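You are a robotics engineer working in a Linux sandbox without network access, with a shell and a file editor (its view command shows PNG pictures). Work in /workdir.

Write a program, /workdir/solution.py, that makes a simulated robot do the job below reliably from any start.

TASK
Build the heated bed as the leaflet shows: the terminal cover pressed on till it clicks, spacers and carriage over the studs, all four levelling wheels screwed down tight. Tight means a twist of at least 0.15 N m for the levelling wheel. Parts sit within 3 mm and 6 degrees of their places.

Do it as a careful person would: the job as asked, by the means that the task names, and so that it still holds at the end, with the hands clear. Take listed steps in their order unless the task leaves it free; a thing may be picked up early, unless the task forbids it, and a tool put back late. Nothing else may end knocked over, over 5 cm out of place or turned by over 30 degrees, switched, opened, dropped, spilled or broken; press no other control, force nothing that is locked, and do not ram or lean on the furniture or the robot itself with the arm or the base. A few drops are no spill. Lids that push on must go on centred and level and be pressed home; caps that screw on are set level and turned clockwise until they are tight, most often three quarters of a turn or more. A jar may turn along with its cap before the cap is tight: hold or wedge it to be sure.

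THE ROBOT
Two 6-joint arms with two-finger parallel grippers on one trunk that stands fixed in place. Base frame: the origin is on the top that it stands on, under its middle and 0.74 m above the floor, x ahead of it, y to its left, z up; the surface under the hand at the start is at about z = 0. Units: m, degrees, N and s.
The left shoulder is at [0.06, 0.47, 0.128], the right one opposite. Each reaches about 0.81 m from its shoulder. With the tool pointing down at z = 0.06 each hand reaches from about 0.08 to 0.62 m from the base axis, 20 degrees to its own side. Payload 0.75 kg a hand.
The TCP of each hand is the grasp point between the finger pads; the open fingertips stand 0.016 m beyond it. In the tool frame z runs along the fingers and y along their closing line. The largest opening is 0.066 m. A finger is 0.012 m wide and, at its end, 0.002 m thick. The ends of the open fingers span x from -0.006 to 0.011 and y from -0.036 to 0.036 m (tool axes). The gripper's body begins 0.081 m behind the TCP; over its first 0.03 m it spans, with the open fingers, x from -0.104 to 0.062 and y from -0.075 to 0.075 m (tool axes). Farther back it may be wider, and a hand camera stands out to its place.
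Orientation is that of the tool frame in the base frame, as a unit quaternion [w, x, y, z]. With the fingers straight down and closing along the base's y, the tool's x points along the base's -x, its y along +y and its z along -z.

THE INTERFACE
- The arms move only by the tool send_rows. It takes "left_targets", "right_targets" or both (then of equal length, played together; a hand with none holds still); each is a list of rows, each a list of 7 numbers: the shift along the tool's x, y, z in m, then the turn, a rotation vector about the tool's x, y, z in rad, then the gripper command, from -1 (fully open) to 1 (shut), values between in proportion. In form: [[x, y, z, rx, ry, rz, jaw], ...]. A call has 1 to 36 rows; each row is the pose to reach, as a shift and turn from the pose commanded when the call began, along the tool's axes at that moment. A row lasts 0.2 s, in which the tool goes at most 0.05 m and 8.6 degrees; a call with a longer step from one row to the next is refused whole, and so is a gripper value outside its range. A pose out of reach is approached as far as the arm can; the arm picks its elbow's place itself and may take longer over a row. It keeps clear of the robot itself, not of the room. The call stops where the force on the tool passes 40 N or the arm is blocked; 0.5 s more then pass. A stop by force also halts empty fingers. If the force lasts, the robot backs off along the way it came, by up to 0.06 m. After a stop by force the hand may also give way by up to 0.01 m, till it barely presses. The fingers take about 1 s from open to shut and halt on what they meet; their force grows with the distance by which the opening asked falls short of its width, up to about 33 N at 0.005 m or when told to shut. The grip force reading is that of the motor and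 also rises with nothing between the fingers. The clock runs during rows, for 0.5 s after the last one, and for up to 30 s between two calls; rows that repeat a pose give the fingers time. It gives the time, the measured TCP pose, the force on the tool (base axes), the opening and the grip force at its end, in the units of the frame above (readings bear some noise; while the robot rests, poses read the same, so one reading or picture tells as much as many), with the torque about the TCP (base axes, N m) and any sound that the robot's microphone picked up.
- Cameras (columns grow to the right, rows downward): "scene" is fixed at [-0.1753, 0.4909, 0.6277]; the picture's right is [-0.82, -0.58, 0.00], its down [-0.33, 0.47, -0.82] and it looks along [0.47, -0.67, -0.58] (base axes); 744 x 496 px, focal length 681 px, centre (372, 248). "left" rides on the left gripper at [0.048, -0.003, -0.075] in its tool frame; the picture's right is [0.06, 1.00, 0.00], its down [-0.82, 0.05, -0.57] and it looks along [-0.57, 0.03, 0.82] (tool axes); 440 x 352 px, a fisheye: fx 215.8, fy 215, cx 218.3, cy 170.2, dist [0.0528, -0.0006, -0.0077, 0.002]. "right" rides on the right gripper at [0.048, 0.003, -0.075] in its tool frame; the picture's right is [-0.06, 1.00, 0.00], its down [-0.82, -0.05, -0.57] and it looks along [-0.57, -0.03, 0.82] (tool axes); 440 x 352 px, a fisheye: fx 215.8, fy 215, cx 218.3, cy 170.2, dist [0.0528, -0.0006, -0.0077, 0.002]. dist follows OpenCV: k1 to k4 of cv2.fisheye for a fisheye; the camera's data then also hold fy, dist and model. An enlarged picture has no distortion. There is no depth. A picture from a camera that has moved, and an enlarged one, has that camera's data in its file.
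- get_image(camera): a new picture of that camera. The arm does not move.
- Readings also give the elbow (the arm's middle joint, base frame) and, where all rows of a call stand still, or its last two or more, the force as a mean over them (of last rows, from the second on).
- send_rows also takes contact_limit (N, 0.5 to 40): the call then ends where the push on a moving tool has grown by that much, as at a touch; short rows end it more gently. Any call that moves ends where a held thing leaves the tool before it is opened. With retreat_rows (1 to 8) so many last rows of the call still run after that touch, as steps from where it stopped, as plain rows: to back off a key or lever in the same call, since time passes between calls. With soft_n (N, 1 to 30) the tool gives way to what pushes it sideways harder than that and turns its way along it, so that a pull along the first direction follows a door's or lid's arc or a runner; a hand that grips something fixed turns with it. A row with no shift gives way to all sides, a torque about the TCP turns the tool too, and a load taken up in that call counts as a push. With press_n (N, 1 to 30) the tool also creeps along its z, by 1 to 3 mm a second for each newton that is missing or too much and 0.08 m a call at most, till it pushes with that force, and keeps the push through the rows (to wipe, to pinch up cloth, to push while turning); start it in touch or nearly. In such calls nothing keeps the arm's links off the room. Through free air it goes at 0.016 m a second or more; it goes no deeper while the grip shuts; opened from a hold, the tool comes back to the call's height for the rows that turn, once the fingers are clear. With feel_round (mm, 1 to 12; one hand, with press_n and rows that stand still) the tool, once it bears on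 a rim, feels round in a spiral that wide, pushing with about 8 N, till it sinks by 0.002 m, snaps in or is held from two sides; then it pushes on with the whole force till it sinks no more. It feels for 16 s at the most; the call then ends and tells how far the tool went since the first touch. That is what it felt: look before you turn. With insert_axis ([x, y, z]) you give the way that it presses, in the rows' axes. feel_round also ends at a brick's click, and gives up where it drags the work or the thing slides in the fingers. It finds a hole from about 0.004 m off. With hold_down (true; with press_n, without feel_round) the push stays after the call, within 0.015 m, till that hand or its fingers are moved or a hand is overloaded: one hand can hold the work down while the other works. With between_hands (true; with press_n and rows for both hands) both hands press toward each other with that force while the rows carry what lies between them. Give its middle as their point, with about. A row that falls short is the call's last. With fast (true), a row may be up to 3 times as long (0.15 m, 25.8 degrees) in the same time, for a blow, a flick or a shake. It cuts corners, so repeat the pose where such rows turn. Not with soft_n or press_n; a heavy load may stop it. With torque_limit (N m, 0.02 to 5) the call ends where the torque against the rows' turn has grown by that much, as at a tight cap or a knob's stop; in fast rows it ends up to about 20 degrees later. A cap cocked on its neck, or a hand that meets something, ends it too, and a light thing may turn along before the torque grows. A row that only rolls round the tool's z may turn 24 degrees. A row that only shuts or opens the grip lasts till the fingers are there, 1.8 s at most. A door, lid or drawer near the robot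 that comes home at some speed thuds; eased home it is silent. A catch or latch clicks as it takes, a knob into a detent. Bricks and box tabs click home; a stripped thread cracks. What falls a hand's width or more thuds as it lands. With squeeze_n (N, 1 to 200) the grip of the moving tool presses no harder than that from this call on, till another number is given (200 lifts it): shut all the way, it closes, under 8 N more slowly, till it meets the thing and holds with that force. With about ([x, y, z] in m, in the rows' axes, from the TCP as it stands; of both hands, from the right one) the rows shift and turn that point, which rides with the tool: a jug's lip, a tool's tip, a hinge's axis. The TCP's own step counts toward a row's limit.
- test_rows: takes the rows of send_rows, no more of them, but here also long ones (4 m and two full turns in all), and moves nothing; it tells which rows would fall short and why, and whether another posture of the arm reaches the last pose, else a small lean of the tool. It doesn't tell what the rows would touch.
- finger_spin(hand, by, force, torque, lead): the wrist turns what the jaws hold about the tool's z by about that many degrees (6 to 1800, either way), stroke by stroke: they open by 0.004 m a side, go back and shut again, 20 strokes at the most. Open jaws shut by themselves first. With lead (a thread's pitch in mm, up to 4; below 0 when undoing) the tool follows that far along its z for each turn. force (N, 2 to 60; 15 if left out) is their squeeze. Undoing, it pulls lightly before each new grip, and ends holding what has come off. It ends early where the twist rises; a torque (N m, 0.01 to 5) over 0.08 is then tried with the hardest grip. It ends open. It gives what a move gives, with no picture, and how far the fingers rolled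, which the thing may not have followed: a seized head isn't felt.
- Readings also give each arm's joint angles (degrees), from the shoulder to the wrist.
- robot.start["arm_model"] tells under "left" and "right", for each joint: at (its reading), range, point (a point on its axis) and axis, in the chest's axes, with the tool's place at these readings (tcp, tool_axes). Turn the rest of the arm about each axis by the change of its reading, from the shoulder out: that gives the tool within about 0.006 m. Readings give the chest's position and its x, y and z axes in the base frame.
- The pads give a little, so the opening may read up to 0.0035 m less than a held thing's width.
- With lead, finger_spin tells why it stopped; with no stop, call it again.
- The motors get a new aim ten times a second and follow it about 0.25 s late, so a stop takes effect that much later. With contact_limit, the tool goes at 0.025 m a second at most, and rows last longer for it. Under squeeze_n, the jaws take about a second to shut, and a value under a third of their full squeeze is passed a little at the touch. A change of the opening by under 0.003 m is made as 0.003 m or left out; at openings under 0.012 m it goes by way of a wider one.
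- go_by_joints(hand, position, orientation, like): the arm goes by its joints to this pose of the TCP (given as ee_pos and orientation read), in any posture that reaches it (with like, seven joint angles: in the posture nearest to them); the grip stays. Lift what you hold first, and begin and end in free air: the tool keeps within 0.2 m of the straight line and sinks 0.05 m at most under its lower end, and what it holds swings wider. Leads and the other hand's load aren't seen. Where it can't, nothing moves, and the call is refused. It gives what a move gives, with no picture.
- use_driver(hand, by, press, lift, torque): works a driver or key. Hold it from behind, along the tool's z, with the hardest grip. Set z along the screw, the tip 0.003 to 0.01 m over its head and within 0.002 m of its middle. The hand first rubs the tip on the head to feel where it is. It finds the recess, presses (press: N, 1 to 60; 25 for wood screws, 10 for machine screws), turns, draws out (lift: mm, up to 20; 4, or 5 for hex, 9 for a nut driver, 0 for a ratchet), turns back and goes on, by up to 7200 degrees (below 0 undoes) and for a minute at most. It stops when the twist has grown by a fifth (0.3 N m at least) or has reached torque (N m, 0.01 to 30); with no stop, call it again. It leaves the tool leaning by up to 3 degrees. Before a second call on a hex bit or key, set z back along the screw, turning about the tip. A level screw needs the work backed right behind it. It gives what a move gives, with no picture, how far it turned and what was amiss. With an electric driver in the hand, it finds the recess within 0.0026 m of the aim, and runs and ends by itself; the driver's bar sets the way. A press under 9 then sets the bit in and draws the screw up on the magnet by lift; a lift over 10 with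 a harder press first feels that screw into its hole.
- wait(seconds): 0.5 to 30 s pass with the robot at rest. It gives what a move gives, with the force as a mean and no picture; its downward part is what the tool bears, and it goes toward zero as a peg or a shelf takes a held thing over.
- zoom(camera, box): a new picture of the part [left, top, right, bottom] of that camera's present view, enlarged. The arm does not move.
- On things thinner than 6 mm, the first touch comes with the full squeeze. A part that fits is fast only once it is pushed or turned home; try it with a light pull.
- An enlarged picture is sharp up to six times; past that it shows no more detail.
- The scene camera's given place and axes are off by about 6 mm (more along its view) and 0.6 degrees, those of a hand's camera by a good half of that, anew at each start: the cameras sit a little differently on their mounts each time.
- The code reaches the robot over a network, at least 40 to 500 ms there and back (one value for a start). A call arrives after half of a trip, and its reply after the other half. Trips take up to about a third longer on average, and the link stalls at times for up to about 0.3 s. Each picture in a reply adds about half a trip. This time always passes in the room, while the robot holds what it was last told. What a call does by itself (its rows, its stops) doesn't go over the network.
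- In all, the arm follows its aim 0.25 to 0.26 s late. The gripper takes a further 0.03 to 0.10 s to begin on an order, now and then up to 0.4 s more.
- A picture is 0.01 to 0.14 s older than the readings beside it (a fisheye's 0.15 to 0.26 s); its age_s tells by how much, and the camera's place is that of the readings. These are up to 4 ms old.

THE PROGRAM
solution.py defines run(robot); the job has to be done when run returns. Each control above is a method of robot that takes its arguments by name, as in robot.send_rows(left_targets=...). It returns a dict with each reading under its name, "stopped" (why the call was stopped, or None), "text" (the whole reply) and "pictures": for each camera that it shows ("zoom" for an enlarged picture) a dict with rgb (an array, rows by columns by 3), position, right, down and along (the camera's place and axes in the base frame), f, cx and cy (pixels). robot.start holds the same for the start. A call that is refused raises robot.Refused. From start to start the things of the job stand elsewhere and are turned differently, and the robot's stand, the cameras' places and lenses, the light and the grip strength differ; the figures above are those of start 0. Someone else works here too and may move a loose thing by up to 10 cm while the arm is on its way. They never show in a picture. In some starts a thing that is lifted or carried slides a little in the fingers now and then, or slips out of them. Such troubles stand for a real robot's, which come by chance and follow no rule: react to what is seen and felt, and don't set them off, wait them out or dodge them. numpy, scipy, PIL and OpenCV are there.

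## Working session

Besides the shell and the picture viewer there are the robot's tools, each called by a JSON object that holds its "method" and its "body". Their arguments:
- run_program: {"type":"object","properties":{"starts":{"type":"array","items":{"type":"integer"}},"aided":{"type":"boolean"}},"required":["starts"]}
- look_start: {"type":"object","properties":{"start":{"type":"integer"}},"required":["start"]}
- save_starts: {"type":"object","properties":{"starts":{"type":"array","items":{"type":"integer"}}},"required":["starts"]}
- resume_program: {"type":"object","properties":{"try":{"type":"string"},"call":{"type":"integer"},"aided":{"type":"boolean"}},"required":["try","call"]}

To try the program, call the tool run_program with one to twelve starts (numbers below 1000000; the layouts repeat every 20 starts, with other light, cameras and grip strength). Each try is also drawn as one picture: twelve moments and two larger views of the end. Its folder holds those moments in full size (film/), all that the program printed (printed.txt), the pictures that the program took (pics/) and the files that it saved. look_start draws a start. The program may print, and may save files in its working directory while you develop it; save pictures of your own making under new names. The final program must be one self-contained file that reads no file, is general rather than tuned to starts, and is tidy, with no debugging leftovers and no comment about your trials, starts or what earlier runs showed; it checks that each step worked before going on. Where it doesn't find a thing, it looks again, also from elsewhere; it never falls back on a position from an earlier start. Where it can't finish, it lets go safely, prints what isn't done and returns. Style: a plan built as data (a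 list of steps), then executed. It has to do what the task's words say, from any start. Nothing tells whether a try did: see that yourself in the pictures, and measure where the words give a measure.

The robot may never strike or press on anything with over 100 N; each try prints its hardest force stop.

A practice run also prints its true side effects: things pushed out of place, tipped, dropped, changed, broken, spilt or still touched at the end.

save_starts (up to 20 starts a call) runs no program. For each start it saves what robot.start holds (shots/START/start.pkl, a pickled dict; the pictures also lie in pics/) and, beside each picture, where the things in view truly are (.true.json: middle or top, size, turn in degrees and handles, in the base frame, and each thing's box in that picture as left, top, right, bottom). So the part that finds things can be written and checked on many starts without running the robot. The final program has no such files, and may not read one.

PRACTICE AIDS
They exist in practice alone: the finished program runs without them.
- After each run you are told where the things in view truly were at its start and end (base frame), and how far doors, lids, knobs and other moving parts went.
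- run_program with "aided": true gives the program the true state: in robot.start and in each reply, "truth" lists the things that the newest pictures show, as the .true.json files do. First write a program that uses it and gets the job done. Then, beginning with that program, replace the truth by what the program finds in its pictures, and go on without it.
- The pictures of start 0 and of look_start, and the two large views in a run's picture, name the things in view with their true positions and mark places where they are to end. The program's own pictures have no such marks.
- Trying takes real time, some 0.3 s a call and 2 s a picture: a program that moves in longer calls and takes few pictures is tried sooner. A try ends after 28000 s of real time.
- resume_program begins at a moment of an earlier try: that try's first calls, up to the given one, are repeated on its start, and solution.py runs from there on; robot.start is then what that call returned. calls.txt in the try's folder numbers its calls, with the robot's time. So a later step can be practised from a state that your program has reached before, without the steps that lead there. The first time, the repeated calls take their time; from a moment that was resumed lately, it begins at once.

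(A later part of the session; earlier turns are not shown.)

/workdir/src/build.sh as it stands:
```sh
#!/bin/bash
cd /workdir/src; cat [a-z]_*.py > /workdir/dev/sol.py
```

```bash
cd /workdir/runs; grep -v '^#' 010_start1/log.txt | cut -c1-210; echo ======; grep -v '^#' 010_start8/log.txt | cut -c1-210 | tail -52; grep -n 'squeeze' -A2 010_start8/log.txt | cut -c1-150
```

```text
   fit#3 fingers n=3 score=0.98 [-0.7  0.8  0.7] d [-0.7  0.8  0.7 -0.   0.1 -0.1] tilt 0.1
> find_bed
   fit#5 mat n=4 score=0.95 [344.7 -77.7   6.1] d [ 0.7  2.3 -6.9 -0.7  0.5  1.8] tilt 0.8
> calibrate right
   fit#7 mat n=3 score=0.93 [350.6 -74.6  11.8] d [ 5.9  3.1 -1.2 -2.4  1.3  0.1] tilt 2.7
   fit#9 mat n=3 score=0.98 [357.7 -61.1  13.2] d [ 0.1 -0.   0.2 -0.2 -0.1  0. ] tilt 0.2
   fit#11 mat n=3 score=0.95 [357.4 -60.1  13.1] d [-0.6 -0.2  0.1 -0.   0.6  0.1] tilt 0.6
  = calibrate [ 0.01 -0.08 -0.09  0.32 -2.67  1.41 -0.03  0.   -0.61] [358.82 -60.06  13.     0.     0.     0.52]
> survey right
   fit#13 carriage n=4 score=0.89 [396.  121.3  18.3] d [-0.   1.3 -1.7 -0.1  0.  -1.4] tilt 0.1
  = survey ('ca', 396, 121) ('wh', 335, -272) ('co', 279, 69) ('sp', 206, 28) ('sp', 219, 85) ('sp', 223, 188) ('sp', 311, 93) ('wh', 362, -163) ('wh', 444, -172) ('wh', 480, -246)
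   fit#19 fingers n=3 score=1.00 [ 0.9 -0.5 -1.3] d [ 0.9 -0.5 -1.3  0.1  0.1  0.2] tilt 0.1
> calibrate left
   fit#22 mat n=3 score=0.95 [346.4 -66.9  15.3] d [ 0.4  3.1  2.3 -1.5  0.3 -2. ] tilt 1.5
   fit#24 mat n=3 score=0.96 [358.6 -60.2  13.5] d [-0.2 -0.2  0.5 -0.1  0.1 -0. ] tilt 0.2
   fit#26 mat n=3 score=0.99 [358.9 -60.7  12.8] d [ 0.1 -0.6 -0.2 -0.2 -0.3 -0.1] tilt 0.4
  = calibrate [ 0.36  0.19  0.05  1.42  1.04 -1.98  4.89 -3.95  0.93] [358.81 -60.06  13.     0.     0.     0.52]
> survey left
  = survey ('ca', 396, 121) ('wh', 362, -164) ('wh', 445, -173) ('wh', 481, -247) ('co', 279, 67) ('sp', 206, 26) ('sp', 219, 84) ('sp', 223, 187) ('sp', 311, 92) ('wh', 336, -275)
> inspect terminal cover
   fit#34 cover n=36 score=0.95 [282.6  62.   -0.5] d [ 0.7 -1.3 -3.1 -3.5  1.6 -0.6] tilt 3.7
> inspect spacer
   fit#47 spacer n=7 score=1.00 [311.5  93.6  17.5] d [-0.1 -0.3 -1.5 -0.5 -0.1 -3.2] tilt 0.5
> plan_grip spacer spacer
  = plan_grip left lean 10 cost 1.3 direct True closing [ 0.31  0.95 -0.01]
> pick_up spacer 
  = settle 1 [ 3.33 -0.55  2.48 -0.12 -0.39  0.23]
   fit#50 spacer n=1 score=1.00 [310.9  94.   18.2] d [-0.6  0.5  0.6  0.2 -0.3  0.4] tilt 0.6
  = settle 1 [-1.04  0.19  1.47 -0.1  -0.11 -0.26]
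  = lower -1.9
   fit#55 spacer n=1 score=0.99 [1.6 0.1 9.8] d [-0.7  0.1  0.8  0.4  0.8  0.7] tilt 170.2
  = see_held [1.56 0.11 9.76] axis [ 0.17  0.01 -0.98] gap 14.6
> line_up spacer
!! Setback in line_up : the spacer sits badly in the fingers
Traceback (most recent call last):
  File "solution.py", line 25, in run
    J.fetch(step); step.method(J,step); J.fitted.append(Part(step.kind,J.bed@frame(*step.seat)))
                   ~~~~~~~~~~~^^^^^^^^
  File "/workdir/dev/sol.py", line 1008, in slip_on
    arm, tool = self.hold.arm, self.line_up(step)
                               ~~~~~~~~~~~~^^^^^^
  File "/workdir/dev/wrap.py", line 47, in g
    try: r=f(self,*a,**k)
           ~^^^^^^^^^^^^^
  File "/workdir/dev/sol.py", line 990, in line_up
    raise Setback(f"the {hold.kind.name} sits badly in the fingers")
sol.Setback: the spacer sits badly in the fingers

======
> inspect terminal cover
   fit#35 cover n=18 score=0.99 [ 208.2 -205.9    6.4] d [-1.  -0.5 -0.1  0.2  0.4  5.3] tilt 90.4
> inspect spacer
   fit#50 spacer n=7 score=1.00 [305.6  92.9  18.2] d [ 0.2 -0.5 -0.8 -0.6  0.1 -0.7] tilt 0.6
> plan_grip spacer spacer
  = plan_grip right lean -20 cost 2.3 direct True closing [-0.96  0.27 -0.  ]
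> pick_up spacer 
  = settle 1 [-0.49  1.37  0.87  0.05 -0.64  0.16]
   fit#56 spacer n=1 score=0.88 [307.3  93.1  17. ] d [ 1.8  0.2 -1.3  0.4  0.1 -1.6] tilt 0.3
  = settle 1 [ 0.57  0.61 -0.83 -0.22  0.26 -0.05]
  = lower 0.4
   fit#61 spacer n=1 score=1.00 [ 1.3 -0.1 11.3] d [-3.1 -0.1 -2.1 -0.5 -3.1  0.5] tilt 163.3
  = see_held [ 1.29 -0.14 11.31] axis [-0.29 -0.01 -0.96] gap 14.8
> line_up spacer
  = settle 1 [-1.21 -0.42  0.98  0.24  0.27  0.1 ]
   fit#64 spacer n=1 score=1.00 [ 1.5 -0.1 11. ] d [ 0.2  0.  -0.3 -0.  -1.8 -0.4] tilt 165.1
  = see_held [ 1.52 -0.11 10.97] axis [-0.26 -0.01 -0.97] gap 14.8
   fit#65 mat n=2 score=0.98 [357.4 -63.5  13.1] d [-1.   0.6  0.1  0.1  0.  -0.1] tilt 0.1
  = settle 4 [ 0.02  0.62  1.07  0.05 -0.17 -0.08]
   fit#70 spacer n=1 score=0.97 [ 1.6 -0.1 10.8] d [ 0.1  0.  -0.1 -0.1 -1.5 -0. ] tilt 166.6
  = see_held [ 1.62 -0.08 10.85] axis [-0.23 -0.01 -0.97] gap 14.8
   fit#71 mat n=2 score=0.95 [357.6 -63.6  13.3] d [ 0.1 -0.1  0.1  0.1 -0.   0. ] tilt 0.2
  = lower -0.4
  = lower 1.5
> let_go
> inspect spacer
   fit#78 spacer n=7 score=0.97 [244.3 -31.7  17.9] d [-0.1 -0.1 -1.1  0.6 -0.2 -0.5] tilt 0.6
> plan_grip spacer spacer
  = plan_grip right lean 0 cost 0.0 direct True closing [-0.25  0.97  0.01]
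> pick_up spacer 
  = settle 1 [ 1.18 -0.04  0.24 -0.02 -0.29 -0.26]
   fit#81 spacer n=1 score=1.00 [244.1 -31.6  18.2] d [-0.2  0.   0.3 -0.6 -0.4  0.9] tilt 0.6
  = settle 1 [-0.41 -0.61  0.01 -0.18 -0.11  0.33]
  = lower -0.4
   fit#86 spacer n=1 score=1.00 [ 1.2 -0.1  9. ] d [-1.6 -0.1 -1.7 -0.1  0.   0.1] tilt 179.4
  = see_held [ 1.19 -0.14  8.97] axis [ 0.01 -0.01 -1.  ] gap 14.8
> line_up spacer
!! Setback in line_up : the spacer sits badly in the fingers
Traceback (most recent call last):
  File "solution.py", line 25, in run
    J.fetch(step); step.method(J,step); J.fitted.append(Part(step.kind,J.bed@frame(*step.seat)))
                   ~~~~~~~~~~~^^^^^^^^
  File "/workdir/dev/sol.py", line 1008, in slip_on
    arm, tool = self.hold.arm, self.line_up(step)
                               ~~~~~~~~~~~~^^^^^^
  File "/workdir/dev/wrap.py", line 47, in g
    try: r=f(self,*a,**k)
           ~^^^^^^^^^^^^^
  File "/workdir/dev/sol.py", line 990, in line_up
    raise Setback(f"the {hold.kind.name} sits badly in the fingers")
sol.Setback: the spacer sits badly in the fingers

89:#59 t=135 send_rows R3 squeeze_n=12 [301.7  87.7  26.6] F [-2.3 -4.7  0.4] Tz -0.07 gap 14.8 9.8
90-#60 t=136 send_rows R3 [299.3  83.1  40.4] F [-0.8 -0.5 -4.1] Tz 0.08 gap 14.8 10.8
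91-#61 zoom camera=right box=[189, 103, 251, 183]
--
137:#84 t=173 send_rows R3 squeeze_n=12 [240.7 -36.4  26.7] F [-0.5  1.6  3.1] Tz -0.04 gap 14.8 9.8
138-#85 t=174 send_rows R3 [238.1 -42.9  48.1] F [-0.6  0.1 -2.8] Tz 0.04 gap 14.8 9.6
139-#86 zoom camera=right box=[187, 110, 252, 189]
```

```bash
cd /workdir; wc -l src/* dev/*.py solution.py; cat build.sh; cat src/a_geom.py src/b_shapes.py
```

```text
    84 src/a_geom.py
    29 src/b_shapes.py
     2 src/build.sh
   182 src/c_vision.py
   199 src/d_arm.py
    59 src/e_parts.py
   157 src/f_plan.py
   329 src/g_job.py
    60 dev/bed0.py
    25 dev/dbg.py
    29 dev/kin0.py
    62 dev/lib0.py
    11 dev/plot.py
  1039 dev/sol.py
    60 dev/wrap.py
    30 solution.py
  2357 total
"""Build the heated bed: terminal cover, four spacers, carriage, four levelling wheels.

Everything is measured with the hand cameras, by fitting the outlines of known shapes to
the edges in a picture.  Lengths are in mm and angles in degrees; a pose is a 4x4 matrix.
"""
from dataclasses import dataclass
from functools import cache
from itertools import product

import cv2
import numpy as np
from numpy.linalg import inv, norm
from scipy.ndimage import gaussian_filter1d
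from scipy.optimize import least_squares
from scipy.spatial.transform import Rotation


class Setback(Exception):
    """An attempt failed in a way that another attempt may put right."""


# ------------------------------------------------------------------------------ geometry

def frame(x=0.0, y=0.0, z=0.0, rx=0.0, ry=0.0, rz=0.0):
    """The pose with this position and rotation vector."""
    pose = np.eye(4)
    pose[:3, :3] = cv2.Rodrigues(np.radians([rx, ry, rz]))[0]
    pose[:3, 3] = x, y, z
    return pose


def unframe(pose):
    return np.r_[pose[:3, 3], Rotation.from_matrix(pose[:3, :3]).as_rotvec(degrees=True)]


def from_axes(position, axes):
    """The pose at a position whose x, y and z are nearest to the three given axes."""
    u, _, vt = np.linalg.svd(np.transpose(axes))
    pose = frame(*position)
    pose[:3, :3] = u @ vt
    return pose


def apply(pose, points):
    return np.asarray(points) @ pose[:3, :3].T + pose[:3, 3]


def raised(pose, height):
    return frame(z=height) @ pose


def nudged(pose, change):
    """The pose shifted and turned about its own origin, along the outer axes."""
    result = frame(0, 0, 0, *change[3:]) @ pose
    result[:3, 3] = pose[:3, 3] + change[:3]
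    return result


def difference(pose, other):
    """The change that nudges other onto pose."""
    return np.r_[pose[:3, 3] - other[:3, 3], unframe(pose @ inv(other))[3:]]


def tilt(pose):
    return np.degrees(np.arccos(np.clip(pose[2, 2], -1, 1)))


def prism(outline, bottom, top):
    return np.array([(x, y, z) for z in (bottom, top) for x, y in outline], float)


def box(half_x, half_y, bottom, top):
    return prism(list(product((-half_x, half_x), (-half_y, half_y))), bottom, top)


def disc(radius, bottom, top, x=0.0, y=0.0):
    angles = np.radians(np.arange(0, 360, 10))
    return prism(np.c_[x + radius * np.cos(angles), y + radius * np.sin(angles)], bottom, top)


def turned(points, angle):
    return apply(frame(rz=angle), points)


# -------------------------------------------------------------------------------- shapes
# A shape is a list of convex pieces.  The bed's origin is the middle of its dark mat, with
# x toward the terminal; a part's origin is the middle of what the fingers hold.

MAT_HEIGHT = 13.0
MAT = [box(56, 63, 0, 0)]
STUDS = [(40, 48), (40, -48), (-40, 48), (-40, -48)]
STUD_HEIGHT = 31.0

COVER_SHAPE = [box(9, 14, -6.5, 6.5)]
SPACER_SHAPE = [disc(8, -9, 9)]
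LOBE_PAIR = prism([(sx * x, sy * y) for x, y in ((18, 0.8), (15.75, 4.2))
                   for sx, sy in product((-1, 1), repeat=2)], -5.5, 5.5)
WHEEL_SHAPE = [turned(LOBE_PAIR, angle) for angle in range(0, 180, 30)]
CARRIAGE_SHAPE = ([box(25.6, 27.8, -10, -7), box(22, 13.5, -7, 4), box(17, 13.5, -7, 7)]
                  + [turned(box(60, 6.2, -10, -7), angle) for angle in (50.2, -50.2)]
                  + [disc(9.25, -10, -7, x, y) for x, y in STUDS])


FINGER_TIP = np.array([(x, y, 16) for x in (-0.9, 8.9) for y in (-0.15, 1.6)])
FINGER_ROOT = np.array([(x, y, -62) for x in (-28.8, 25.3) for y in (7.6, 34.5)])


def fingers(gap):
    """The two fingers in the tool's frame."""
    finger = np.r_[FINGER_TIP, FINGER_ROOT] + (0, gap / 2, 0)
    return [finger, finger * (1, -1, 1)]

cat: build.sh: No such file or directory
```

```bash
cd /workdir; cat src/c_vision.py src/d_arm.py
```

```text
# -------------------------------------------------------------------------------- vision

def redness(rgb):
    return 100 * np.log((rgb[..., 0] + 10) / (rgb[..., 1] + 10))


def greenness(rgb):
    return -redness(rgb)


def darkness(rgb):
    return -rgb.min(axis=2)


def greyness(rgb):
    return 100 * np.log((rgb[..., 2] + 10) / (rgb[..., 0] + 10))


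class View:
    """A picture with the pose of its camera, and a mask of what stands in the way."""

    def __init__(self, picture, camera):
        self.rgb = picture["rgb"].astype(np.float32)
        self.camera = camera
        self.focal = np.array([picture["f"], picture.get("fy", picture["f"])])
        self.centre = np.array([picture["cx"], picture["cy"]]) - 0.5
        self.lens = picture.get("dist")
        self.hidden = np.zeros(self.rgb.shape[:2], np.uint8)

    def spread(self, angle):
        """How far from the picture's centre, in focal lengths, a ray at this angle lands."""
        if self.lens is None:
            return np.tan(np.minimum(angle, 1.5))
        return angle * np.polyval([*self.lens[::-1], 1], np.minimum(angle, 1.5) ** 2)

    def project(self, points):
        local = (points - self.camera[:3, 3]) @ self.camera[:3, :3]
        radius = np.hypot(local[..., :1], local[..., 1:2]) + 1e-9
        spread = self.spread(np.arctan2(radius, local[..., 2:]))
        return local[..., :2] / radius * spread * self.focal + self.centre

    def on_plane(self, pixel, height):
        """The point at this height that a pixel shows; None for one near the horizon."""
        offset = (pixel - self.centre) / self.focal
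        angles = np.linspace(0, 1.5, 500)
        angle = np.interp(norm(offset), self.spread(angles), angles)
        ray = self.camera[:3, :3] @ np.r_[offset / (norm(offset) + 1e-9) * np.sin(angle),
                                          np.cos(angle)]
        if ray[2] > -0.3:
            return None
        return self.camera[:3, 3] + ray * (height - self.camera[2, 3]) / ray[2]

    def scale(self, point):
        """Pixels per mm at a point."""
        return self.focal[0] / norm(point - self.camera[:3, 3])

    def silhouette(self, shape, pose):
        mask = np.zeros_like(self.hidden)
        for piece in shape:
            hull = cv2.convexHull(np.int32(self.project(apply(pose, piece)) * 4))
            cv2.fillConvexPoly(mask, hull, 255, shift=2)
        return mask

    def hide(self, shape, pose, margin=1.0):
        size = 2 * int(margin * self.scale(pose[:3, 3]) + 1) + 1
        self.hidden |= cv2.dilate(self.silhouette(shape, pose), np.ones((size, size), np.uint8))

    def shows(self, pixels):
        return sample(255 - self.hidden, pixels[None], cv2.BORDER_CONSTANT)[0] == 255

    def outline(self, shape, pose, spacing=4.0):
        """The visible points of a shape's outline: in its frame, as pixels, and their normals."""
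        points, normals = [], []
        for piece in shape:
            pixels = self.project(apply(pose, piece))
            hull = cv2.convexHull(np.float32(pixels), returnPoints=False)[:, 0]
            hull = np.r_[hull, hull[0]]
            sides = np.diff(pixels[hull], axis=0)
            ends = np.r_[0, np.cumsum(norm(sides, axis=1))]
            marks = np.linspace(0, ends[-1], int(min(ends[-1] / spacing, 400)) + 3)[1:-1]
            side = np.searchsorted(ends, marks) - 1
            points.append(np.transpose([np.interp(marks, ends, c) for c in piece[hull].T]))
            normals.append(sides[side, ::-1] * (1, -1) / np.diff(ends)[side, None])
        points, normals = np.vstack(points), np.vstack(normals)
        pixels = self.project(apply(pose, points))
        covered = sample(self.silhouette(shape, pose), (pixels + 2 * normals)[None])[0] > 127
        keep = self.shows(pixels - 2 * normals) & self.shows(pixels + 2 * normals) & ~covered
        return points[keep], pixels[keep], normals[keep]


def sample(image, pixels, border=cv2.BORDER_REPLICATE):
    return cv2.remap(image, np.float32(pixels), None, cv2.INTER_LINEAR, borderMode=border)


def find_edges(image, pixels, normals, width):
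    """The offset and the strength of the likeliest edge along each normal.

    In one channel an edge is a fall from inside to outside; in colour it is any change.
    """
    step = max(0.5, width / 20)
    count = int(1.5 * width / step) + 4
    offsets = np.arange(-count, count + 1) * step
    across = pixels[:, None] + normals[:, None] * offsets[:, None]
    along = (normals[:, ::-1] * (1, -1))[:, None]
    profile = sum(sample(image, across + along * k) for k in (-1.5, 0, 1.5)) / 3
    slope = gaussian_filter1d(profile, 1.5, axis=1, order=1) / step
    slope = norm(slope, axis=2) if slope.ndim == 3 else -slope
    before, here, after = slope[:, :-2], slope[:, 1:-1], slope[:, 2:]
    merit = here * (here >= before) * (here > after) * np.exp(-(offsets[1:-1] / width) ** 2)
    best = np.arange(len(pixels)), merit.argmax(axis=1)
    before, here, after = before[best], here[best], after[best]
    fine = np.clip((before - after) / np.minimum(before - 2 * here + after, -1e-6) / 2, -1, 1)
    return offsets[1:-1][best[1]] + step * fine, here * (merit[best] > 0)


def fit(view, shape, guess, slack, search, cue, sharpen=True):
    """Fit a shape's outline to a picture; give its pose and the share of it that lies on edges.

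    slack is the guess's uncertainty (six values, as for nudged) and search the distance
    within which edges are sought at first.  The cue is high inside the shape.  To sharpen,
    the last rounds use the plain colours, whose edges are the most exact.
    """
    scale = view.scale(guess[:3, 3])
    cued = cue(view.rgb)
    widths = np.geomspace(max(search * scale, 3), 3, 7)
    rounds = [(cued, width) for width in widths] + [(view.rgb if sharpen else cued, 2.0)] * 2
    prior = np.diag(np.power(slack, -2.0))
    change = np.zeros(6)
    for image, width in rounds:
        points, pixels, normals = view.outline(shape, nudged(guess, change))
        if len(points) < 25:
            return guess, 0.0
        offsets, strength = find_edges(image, pixels, normals, width)
        trust = np.clip(strength / max(np.percentile(strength, 60), 1.5), 0, 1)

        def misses(trial):
            moved = view.project(apply(nudged(guess, trial), points)) - pixels
            return (moved * normals).sum(axis=1) - offsets

        miss = misses(change)
        slopes = np.transpose([misses(change + 0.01 * axis) - miss for axis in np.eye(6)]) / 0.01
        for _ in range(5):
            weight = trust / (1 + (3 * miss / width) ** 2) ** 2 * 400 / len(points) / width ** 2
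            normal_matrix = slopes.T @ (slopes * weight[:, None]) + prior
            step = -np.linalg.solve(normal_matrix, slopes.T @ (weight * miss) + prior @ change)
            change, miss = change + step, miss + slopes @ step
    pose = nudged(guess, change)
    offsets, strength = find_edges(cued, pixels, normals, 5.0)
    return pose, np.mean((abs(offsets) < 1.5 + 0.1 * scale) & (strength > 1.5))


def best_fit(view, shape, guesses, *settings):
    return max((fit(view, shape, guess, *settings) for guess in guesses), key=lambda f: f[1])


def edge_directions(image):
    """The direction of the edge at each pixel, as a doubled angle that ignores its sign."""
    gx, gy = (np.atleast_3d(cv2.Sobel(image, cv2.CV_32F, *order)) for order in ((1, 0), (0, 1)))
    field = np.dstack([(gx ** 2 - gy ** 2).sum(axis=2), (2 * gx * gy).sum(axis=2)])
    field /= (gx ** 2 + gy ** 2).sum(axis=2, keepdims=True) + 3
    return cv2.GaussianBlur(field, (0, 0), 1)


def search_flat(view, shape, height):
    """The likeliest poses of a large flat shape, found in the picture as seen from above."""
    cell, reach = 2, 40
    grid = np.moveaxis(np.mgrid[0:620:cell, -420:420:cell], 0, 2)
    pixels = view.project(np.dstack([grid, np.full(grid.shape[:2], height + shape[0][:, 2].max())]))
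    field = edge_directions(np.log(sample(view.rgb, pixels) + 20))
    field *= sample(255 - view.hidden, pixels, cv2.BORDER_CONSTANT)[..., None] == 255
    found = []
    for yaw in range(0, 180, 4):
        stencil = np.zeros((2 * reach + 1,) * 2, np.float32)
        for piece in shape:
            corners = np.int32(8 * (turned(piece, yaw)[:, [1, 0]] / cell + reach))
            cv2.fillConvexPoly(stencil, cv2.convexHull(corners), 4, shift=3)
        match = cv2.matchTemplate(field, edge_directions(stencil), cv2.TM_CCORR)
        row, column = np.unravel_index(match.argmax(), match.shape)
        found.append((match.max(), frame(*grid[row + reach, column + reach], height, rz=yaw)))
    return [pose for _, pose in sorted(found, key=lambda f: -f[0])[:4]]


# ---------------------------------------------------------------------------------- arms

DOWN = frame(ry=180)
OPEN_GAP = 66.0
TRAVEL_HEIGHT = 100.0
JOINT_MIN = np.array([-170, -60, 21, -80, 15, -168])
JOINT_MAX = np.array([170, 77, 150, 80, 122, 168])
FRICTION_PLAY = np.array([0.35, 0.75, 0.65, 0.35, 0.3, 0.35])
SIDEWAYS = np.array([True, False, False, True, False, True])
WRIST_LIFT = np.array([0, 0, 0, 0, -1.7, 0])
APPROACH = ((-2.5, -2.3), (-0.7, -2.1), (1.2, -1.8), (1.2, -1.4), (0, -1), (0, -0.5), (0, 0))
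ERROR_SPREAD = np.array([0.7, 0.7, 0.7, 3, 3, 3, 5, 5, 5])


class Arm:
    """One arm and its camera.  Poses are true ones, unless they are called read poses."""

    def __init__(self, robot, side):
        self.robot, self.side, self.reading = robot, side, robot.start
        model = robot.start["arm_model"][side]
        shoulder, elbow, wrist = 1000 * np.array(model["point"])[[1, 3, 5]]
        chest = from_axes(1000 * np.array(robot.start["chest position"]), robot.start["chest axes"])
        self.shoulder = apply(chest, shoulder)
        self.links = np.array([norm(elbow - shoulder), norm(wrist - elbow),
                               norm(1000 * np.array(model["tcp"]) - wrist)])
        self.sign = np.sign(self.shoulder[1])
        self.error = np.zeros(9)
        self.aim = self.read_pose()
        self.jaw = -1.0
        self.lag = np.array([0, 0.3, 0.3, 0, -0.3, 0])
        self.fisheye = robot.start["pictures"][side]
        self.mount = inv(self.aim) @ from_axes(
            1000 * np.array(self.fisheye["position"]),
            [self.fisheye[axis] for axis in ("right", "down", "along")])

    def joints(self, pose):
        """Swing, upper arm's lean, elbow's bend and the three wrist angles for a tool pose."""
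        upper, fore, hand = self.links
        x, y, z = wrist = pose[:3, 3] - hand * pose[:3, 2] - self.shoulder
        bend = np.arccos(np.clip((wrist @ wrist - upper ** 2 - fore ** 2) / (2 * upper * fore), -1, 1))
        lean = (np.arctan2(np.hypot(x, y), z)
                - np.arctan2(fore * np.sin(bend), upper + fore * np.cos(bend)))
        swing, lean, bend = np.degrees([np.arctan2(y, x), lean, bend])
        rest = frame(ry=-lean - bend) @ frame(rz=-swing) @ pose
        return np.r_[swing, lean, bend, np.degrees(np.arctan2(rest[1, 2], rest[0, 2])), tilt(rest),
                     np.degrees(np.arctan2(rest[2, 1], -rest[2, 0]))]

    def tool_pose(self, joints):
        upper, fore, hand = self.links
        return (frame(*self.shoulder, rz=joints[0]) @ frame(ry=joints[1])
                @ frame(z=upper, ry=joints[2]) @ frame(z=fore, rz=joints[3])
                @ frame(ry=joints[4]) @ frame(z=hand, rz=joints[5]))

    def to_true(self, read):
        return frame(*self.error[6:]) @ self.tool_pose(self.joints(read) + self.error[:6])

    def to_read(self, pose):
        return self.tool_pose(self.joints(frame(*-self.error[6:]) @ pose) - self.error[:6])

    def read_pose(self):
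        turn = Rotation.from_quat(np.roll(self.reading[f"{self.side}_orientation"], -1))
        return frame(*1000 * np.array(self.reading[f"{self.side}_ee_pos"]),
                     *turn.as_rotvec(degrees=True))

    def pose(self):
        return self.to_true(self.read_pose())

    def gap(self):
        return 1000 * self.reading[f"{self.side}_finger_gap"]

    def strain(self, pose, hover=30.0):
        """How awkward it is to work at a pose and just above it; infinite if out of reach."""
        low, high = self.joints(pose), self.joints(raised(pose, hover))
        above = self.joints(raised(pose, max(hover, TRAVEL_HEIGHT - pose[2, 3])))
        if any((q < JOINT_MIN).any() or (q > JOINT_MAX).any() for q in (low, high)) or above[2] < 13:
            return np.inf
        return max(0, 38 - high[2]) / 8 + max(0, abs(low[5]) - 60) / 60 + abs(low[3]) / 40

    def call(self, control, **arguments):
        """Use one of the robot's controls; tell whether it ran without being stopped."""
        self.reading = getattr(self.robot, control)(**arguments)
        if self.reading["stopped"] or control != "send_rows":
            self.aim = self.read_pose()
        return not self.reading["stopped"]

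    def send(self, reads, **options):
        steps = [unframe(inv(self.aim) @ read) for read in reads]
        rows = [[*step[:3] / 1000, *np.radians(step[3:]), self.jaw] for step in steps]
        self.aim = reads[-1]
        return self.call("send_rows", **{f"{self.side}_targets": rows}, **options)

    def run_through(self, reads):
        if not self.send(reads):
            raise Setback(self.reading["stopped"])

    def set_gap(self, gap, **options):
        self.jaw = float(np.clip(1 - 2 * gap / OPEN_GAP, -1, 1))
        self.send([self.aim] * 3, **options)

    def line(self, start, end, step=30.0):
        """Read poses along a straight line, turning as the joints' ranges allow."""
        first, last = self.joints(start), self.joints(end)
        turn = abs(last - first)
        count = max(norm(end[:3, 3] - start[:3, 3]) / step, (turn.sum() - turn[2]) / 8)
        reads = []
        for share in np.linspace(0, 1, int(count) + 2)[1:]:
            reads.append(self.tool_pose(first + share * (last - first)))
            reads[-1][:3, 3] = start[:3, 3] + share * (end[:3, 3] - start[:3, 3])
        return reads

    def travel(self, pose):
        """Go up, across and down to a pose."""
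        end = self.to_read(pose)
        corners = [self.aim, end]
        if norm(difference(end, self.aim)[[0, 1, 3, 4, 5]]) > 15:
            corners[1:1] = [raised(read, max(0, TRAVEL_HEIGHT - read[2, 3])) for read in corners]
        reads = [read for pair in zip(corners, corners[1:]) for read in self.line(*pair)]
        for first in range(0, len(reads), 20):
            self.run_through(reads[first:first + 20] + reads[first:first + 20][-1:])

    def park(self):
        if self.sign * self.aim[1, 3] < 330:
            self.rise(140 if self.sign * self.aim[1, 3] > 150 else TRAVEL_HEIGHT)
            self.travel(frame(280, 360 * self.sign, 250) @ DOWN)

    def rise(self, height):
        if self.aim[2, 3] < height:
            self.run_through(self.line(self.aim, raised(self.aim, height - self.aim[2, 3]), 12))

    def settle(self, pose, tolerance=np.inf):
        """Come down to a pose in free air until the tool rests within a tolerance of it.

        Friction holds each joint back by a fixed amount as long as it comes from the same
        side, so the tool backs off for every approach and aims beyond the pose by that lag.
        """
        read = self.to_read(pose)
        for attempt in range(7):
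            end = self.joints(read) + self.lag
            way = [self.tool_pose(end + FRICTION_PLAY * np.where(SIDEWAYS, side, down) + WRIST_LIFT * down)
                   for side, down in APPROACH]
            self.run_through(self.line(self.aim, way[0]) + way)
            self.lag += (end - self.joints(self.read_pose()) - self.lag) * (0.6 if attempt else 1)
            miss = difference(read, self.read_pose())
            if max(norm(miss[:2]), abs(miss[2]) / 3) < tolerance * (1 + attempt / 10):
                return

    def lower(self, height, step=3.0):
        """Go straight on down to a height; give how far above it the tool is held up."""
        depth = self.pose()[2, 3] - height
        self.run_through(self.line(self.aim, raised(self.aim, -depth), step))
        return self.pose()[2, 3] - height

    def wiggle(self):
        """Rock the joints so that friction lets the tool yield to what guides it."""
        rest = self.joints(self.aim)
        self.run_through([self.tool_pose(rest + (-1) ** (index // 2) * size * FRICTION_PLAY * (1, 0.5, -0.5, 1, 1, 1))
                          for index, size in enumerate(np.linspace(1.5, 0.6, 12))] + [self.aim])

    def viewpoint(self, target, reach, yaw=0.0, sight=19.0):
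        """A pose from which the camera looks down at a point from this far away."""
        x, y = (target - self.shoulder)[:2]
        ahead = self.mount[:3, 3] + reach * frame(ry=-sight)[:3, 2]
        for lean in (0, 10, 20, 30, 40):
            pose = (frame(*target, rz=np.degrees(np.arctan2(y, x))) @ frame(ry=-lean)
                    @ frame(rz=yaw) @ DOWN @ frame(*-ahead))
            if self.strain(pose, 0) < 4:
                return pose
        return None

    def look(self, points=None, tool=None):
        """A whole picture, or one enlarged round some points, given where the tool is."""
        tool = self.pose() if tool is None else tool
        if points is None:
            picture = self.robot.get_image(camera=self.side)["pictures"][self.side]
        else:
            pixels = View(self.fisheye, tool @ self.mount).project(points)
            size = np.array(self.fisheye["rgb"].shape[1::-1])
            low = np.clip(pixels.min(axis=0), 0, size - 60)
            high = np.clip(pixels.max(axis=0), low + 60, size)
            picture = self.robot.zoom(camera=self.side,
                                      box=[int(n) for n in (*low, *high)])["pictures"]["zoom"]
        view = View(picture, tool @ self.mount)
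        view.hide(fingers(self.gap()), tool)
        return view

    def find_mount(self):
        """Find where the camera sits on the hand, from the fingertips against the table."""
        for x, y in ((130, 140), (140, 240), (150, 60), (280, 200)):
            self.travel(frame(x, y * self.sign, 120) @ DOWN)
            view = self.look(box(20, 50, 16, 16) + (4, 0, 0), np.eye(4))
            view.hidden[:] = 0
            pose, score = best_fit(view, fingers(self.gap()), [frame(x) for x in (0, -6, 6)],
                                   (8, 3, 8, 0.2, 0.2, 0.3), 8, darkness)
            if score > 0.8:
                self.mount = inv(pose) @ self.mount
                return
        raise Setback(f"the {self.side} camera does not show the fingertips")
```

```bash
cd /workdir; cat src/build.sh; cat src/e_parts.py src/f_plan.py
```

```text
#!/bin/bash
cd /workdir/src; cat [a-z]_*.py > /workdir/dev/sol.py
# --------------------------------------------------------------------------------- parts

@dataclass(eq=False)
class Kind:
    name: str
    shape: list
    cue: object      # the colour measure in which it stands out
    half: tuple      # half the size of what the fingers hold
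    period: float    # the turn after which it looks the same; 0 if it is round
    is_round: bool
    tipped: tuple    # the turns that lay it on a side
    squeeze: float   # N
    steepest: float  # how far the tool may lean when it fits the part


COVER = Kind("terminal cover", COVER_SHAPE, greenness, (9, 14, 6.5), 180, False,
             (frame(ry=90), frame(rx=90)), 25, 24)
SPACER = Kind("spacer", SPACER_SHAPE, redness, (8, 8, 9), 0, True, (frame(ry=90),), 12, 24)
CARRIAGE = Kind("carriage", CARRIAGE_SHAPE, greyness, (22, 13.5, 7), 180, False, (), 30, 30)
WHEEL = Kind("levelling wheel", WHEEL_SHAPE, redness, (18, 18, 5.5), 30, True, (), 20, 4)


@dataclass(eq=False)
class Part:
    kind: Kind
    pose: np.ndarray

    def corners(self):
        return apply(self.pose, np.vstack(self.kind.shape))

    def surroundings(self, margin):
        """Points that enclose the part with a margin, to enlarge a picture round."""
        return (self.corners()[:, None] + box(margin, margin, -margin, margin)).reshape(-1, 3)

    def rested(self, ground):
        return Part(self.kind, raised(self.pose, ground - self.corners()[:, 2].min()))


def distance(pose, other):
    return norm(pose[:2, 3] - other[:2, 3])


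def coloured_blobs(view, wood):
    """The kind, the middle and the size of each green, orange or red patch, in pixels."""
    rgb = cv2.GaussianBlur(view.rgb, (0, 0), 0.7)
    red, green, blue = np.moveaxis(rgb, 2, 0)
    hue = (green - blue) / np.maximum(red - blue, 1)
    greenish = (redness(rgb) < wood - 34) & (green > 1.15 * blue) & (green > 25)
    reddish = (redness(rgb) > wood + 25) & (red > 30)
    for mask in (greenish, reddish):
        opened = cv2.morphologyEx(np.uint8(mask & (view.hidden == 0)), cv2.MORPH_OPEN,
                                  np.ones((3, 3), np.uint8))
        count, labels, stats, middles = cv2.connectedComponentsWithStats(opened)
        for label in range(1, count):
            is_orange = np.median(hue[labels == label]) > 0.27
            kind = COVER if mask is greenish else SPACER if is_orange else WHEEL
            yield kind, middles[label], stats[label, cv2.CC_STAT_AREA]


# ------------------------------------------------------------------------------ planning

BOARD = box(125, 270, -MAT_HEIGHT, -3)
FIXTURE = ([BOARD, box(58, 65, -3, 0), box(5.5, 10.5, 0, 9) + (46, 0, 0)]
           + [box(14, 14, -3, 2) + (1.28 * x, 1.21 * y, 0) for x, y in STUDS]
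           + [disc(2.5, 0, STUD_HEIGHT, x, y) for x, y in STUDS])
FINGER_ROOM = 14.0   # how much wider than a part the fingers open
LEANS = (0, -10, 10, -20, 20, -28, 28, -35, 35)


@cache
def hand_points(width):
    """Points on the fingers, both open and shut on a part, and under the gripper and its camera."""
    shares = np.linspace(0, 1, 14)[:, None, None] ** 1.6
    corners = FINGER_TIP + shares * (FINGER_ROOT - FINGER_TIP)
    finger = np.vstack([(1 - s) * corners[:, :2] + s * corners[:, 2:]
                        for s in np.linspace(0, 1, 5)]).reshape(-1, 3)
    pair = [(finger + (0, gap / 2, 0)) * (1, side, 1)
            for gap in (width, width + FINGER_ROOM) for side in (-1, 1)]
    body = np.mgrid[-104:62:18j, -75:75:16j, -81:-81:1j].reshape(3, -1).T
    camera = np.mgrid[50:70:3j, -24:24:6j, -60:-60:1j].reshape(3, -1).T
    return np.vstack([*pair, body, camera])


class Terrain:
    """The heights of the things on the table, on a grid of 1 mm."""

    CORNER, SIZE = np.array([-100, -600]), np.array([900, 1200])

    def __init__(self, bed, parts):
        self.bed = bed
        solids = ([apply(bed, piece) for piece in FIXTURE]
                  + [apply(part.pose, piece) for part in parts for piece in part.kind.shape])
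        heights = np.zeros(self.SIZE, np.float32)
        for solid in sorted(solids, key=lambda points: points[:, 2].max()):
            cv2.fillConvexPoly(heights, cv2.convexHull(self.cells(solid)[:, ::-1].copy()),
                               solid[:, 2].max())
        self.grown = {margin: cv2.dilate(heights, cv2.getStructuringElement(
            cv2.MORPH_ELLIPSE, (2 * margin + 1,) * 2)) for margin in (0, 1, 4, 8)}

    def cells(self, points):
        return np.int32(np.clip(np.round(points[..., :2] - self.CORNER), 0, self.SIZE - 1))

    def height(self, points, margin=0):
        cells = self.cells(points)
        return self.grown[margin][cells[..., 0], cells[..., 1]]

    def headroom(self, points, margin=1):
        return (points[:, 2] - self.height(points, margin)).min()

    def risk(self, hand):
        """How close the hand comes to things, to the leaflet and to what is beside the board."""
        if self.headroom(hand) < 1:
            return np.inf
        x, y, z = apply(inv(self.bed), hand).T
        leaflet = max(0, (x - 145 - 0.5 * (z + MAT_HEIGHT)).max())
        beside = max(0, np.minimum(abs(y) - 320, 130 - z).max())
        return 2 * (self.headroom(hand, 4) < 1) + (self.headroom(hand, 8) < 1) + leaflet / 4 + beside / 20

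    def free_spots(self, radius):
        """Level places, in the middle of the table and round the bed, where a part has room."""
        spots = np.mgrid[130:440:12, -200:200:12].reshape(2, -1).T
        level = np.uint8(cv2.morphologyEx(self.grown[0], cv2.MORPH_GRADIENT, np.ones((3, 3))) == 0)
        room = cv2.distanceTransform(level, cv2.DIST_L2, 5)[tuple(self.cells(spots).T)] - radius
        ground = self.height(spots)
        usable = (room > 6) & (ground < MAT_HEIGHT - 1)
        return np.c_[spots, ground][usable], room[usable]


@dataclass
class Grip:
    arm: Arm
    closing: np.ndarray   # the fingers' closing line in the part's frame
    lean: float           # the tool's lean about that line
    cost: float = 0.0

    def width(self, kind):
        return 2 * (kind.half[0] if kind.is_round else abs(self.closing) @ kind.half)

    def tool(self, part, terrain):
        """The tool's pose, lifted as far as the fingertips need; and that lift."""
        closing = part.pose[:3, :3] @ self.closing
        down = np.array([0, 0, -1]) + closing[2] * closing
        pose = from_axes(part.pose[:3, 3], [np.cross(closing, down), closing, down])
        pose = pose @ frame(ry=self.lean) @ frame(0 if part.kind is WHEEL else -3, 0, -11)
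        lift = max(0, 2.5 - terrain.headroom(apply(pose, hand_points(self.width(part.kind)))))
        return raised(pose, lift), lift


def closing_lines(part):
    axis = part.pose[:3, 2]
    if not part.kind.is_round:
        lines = [sign * line for line in np.eye(3)[:2] for sign in (1, -1)]
        return [line for line in lines if abs(part.pose[2, :3] @ line) < 0.4]
    if abs(axis[2]) > 0.97:
        return [frame(rz=yaw)[:3, 0] for yaw in range(0, 360, 15)]
    across = np.cross(axis, (0, 0, 1)) @ part.pose[:3, :3]
    return [sign * across / norm(across) for sign in (1, -1)]


def possible_grips(arms, part, terrain):
    """The ways to take a part, best first, each with where it puts the part in the hand."""
    grips = []
    above_middle = part.corners()[:, 2].max() - part.pose[2, 3]
    for closing, lean in product(closing_lines(part), LEANS):
        grip = Grip(None, closing, lean)
        tool, lift = grip.tool(part, terrain)
        if lift > above_middle:
            continue
        cost = terrain.risk(apply(tool, hand_points(grip.width(part.kind)))) + lift / 2 + abs(lean) / 12
        for arm in arms:
            grips.append((Grip(arm, closing, lean, cost + arm.strain(tool)),
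                          right_way_up(part.kind, inv(tool) @ part.pose)))
    return sorted((g for g in grips if g[0].cost < np.inf), key=lambda g: g[0].cost)


def right_way_up(kind, held):
    """A spacer is the same either way up: take the end toward the hand as its top."""
    return held @ frame(rx=180) if kind is SPACER and held[2, 2] > 0 else held


def best_seating(arm, step, held, width, terrain):
    """The cost of putting a held part on its seat, and the seat as turned for that."""
    options = [(np.inf, None)]
    lean = 180 - tilt(held)
    if lean < step.kind.steepest:
        for yaw in range(0, 360, 15 if step.kind.is_round else 180):
            seat = frame(*step.seat, rz=yaw)
            tool = terrain.bed @ seat @ inv(held)
            cost = arm.strain(tool, step.depth + 15) + lean / 12
            if cost < np.inf:
                in_view = apply(tool, (30, 0, 0))[:2] - terrain.bed[:2, 3]
                options.append((cost + terrain.risk(apply(tool, hand_points(width)))
                                + norm(in_view) / 20, seat))
    return min(options, key=lambda option: option[0])


def best_setting(arm, finisher, kind, held, width, terrain):
    """The cost and the tool's pose for putting a held part down as upright as can be,
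    within easy reach of the arm that is to fit it."""
    radius = norm(np.vstack(kind.shape)[:, :2], axis=1).max()
    spots, room = terrain.free_spots(radius)
    stretch = [np.maximum(0, norm((spots - a.shoulder)[:, :2], axis=1) - 520) for a in (arm, finisher)]
    costs = np.maximum(0, 45 - room) / 6 + stretch[0] / 25 + stretch[1] / 10
    upright = np.degrees(np.arctan2(held[0, 2], -held[2, 2]))
    leans = {float(np.clip(upright, -limit, limit)) for limit in (35, 28, 20)}
    options = [(np.inf, None)]
    for index, yaw, lean in product(np.argsort(costs)[:12:2], range(0, 360, 30), leans):
        part = Part(kind, frame(*spots[index], rz=yaw) @ DOWN @ frame(ry=lean) @ held)
        part.pose[:2, 3] = spots[index, :2]
        tool = part.rested(spots[index, 2]).pose @ inv(held)
        cost = costs[index] + arm.strain(tool) + tilt(part.pose) / 2
        if cost < min(options, key=lambda option: option[0])[0]:
            options.append((cost + terrain.risk(apply(tool, hand_points(width))), tool))
    return min(options, key=lambda option: option[0])
```

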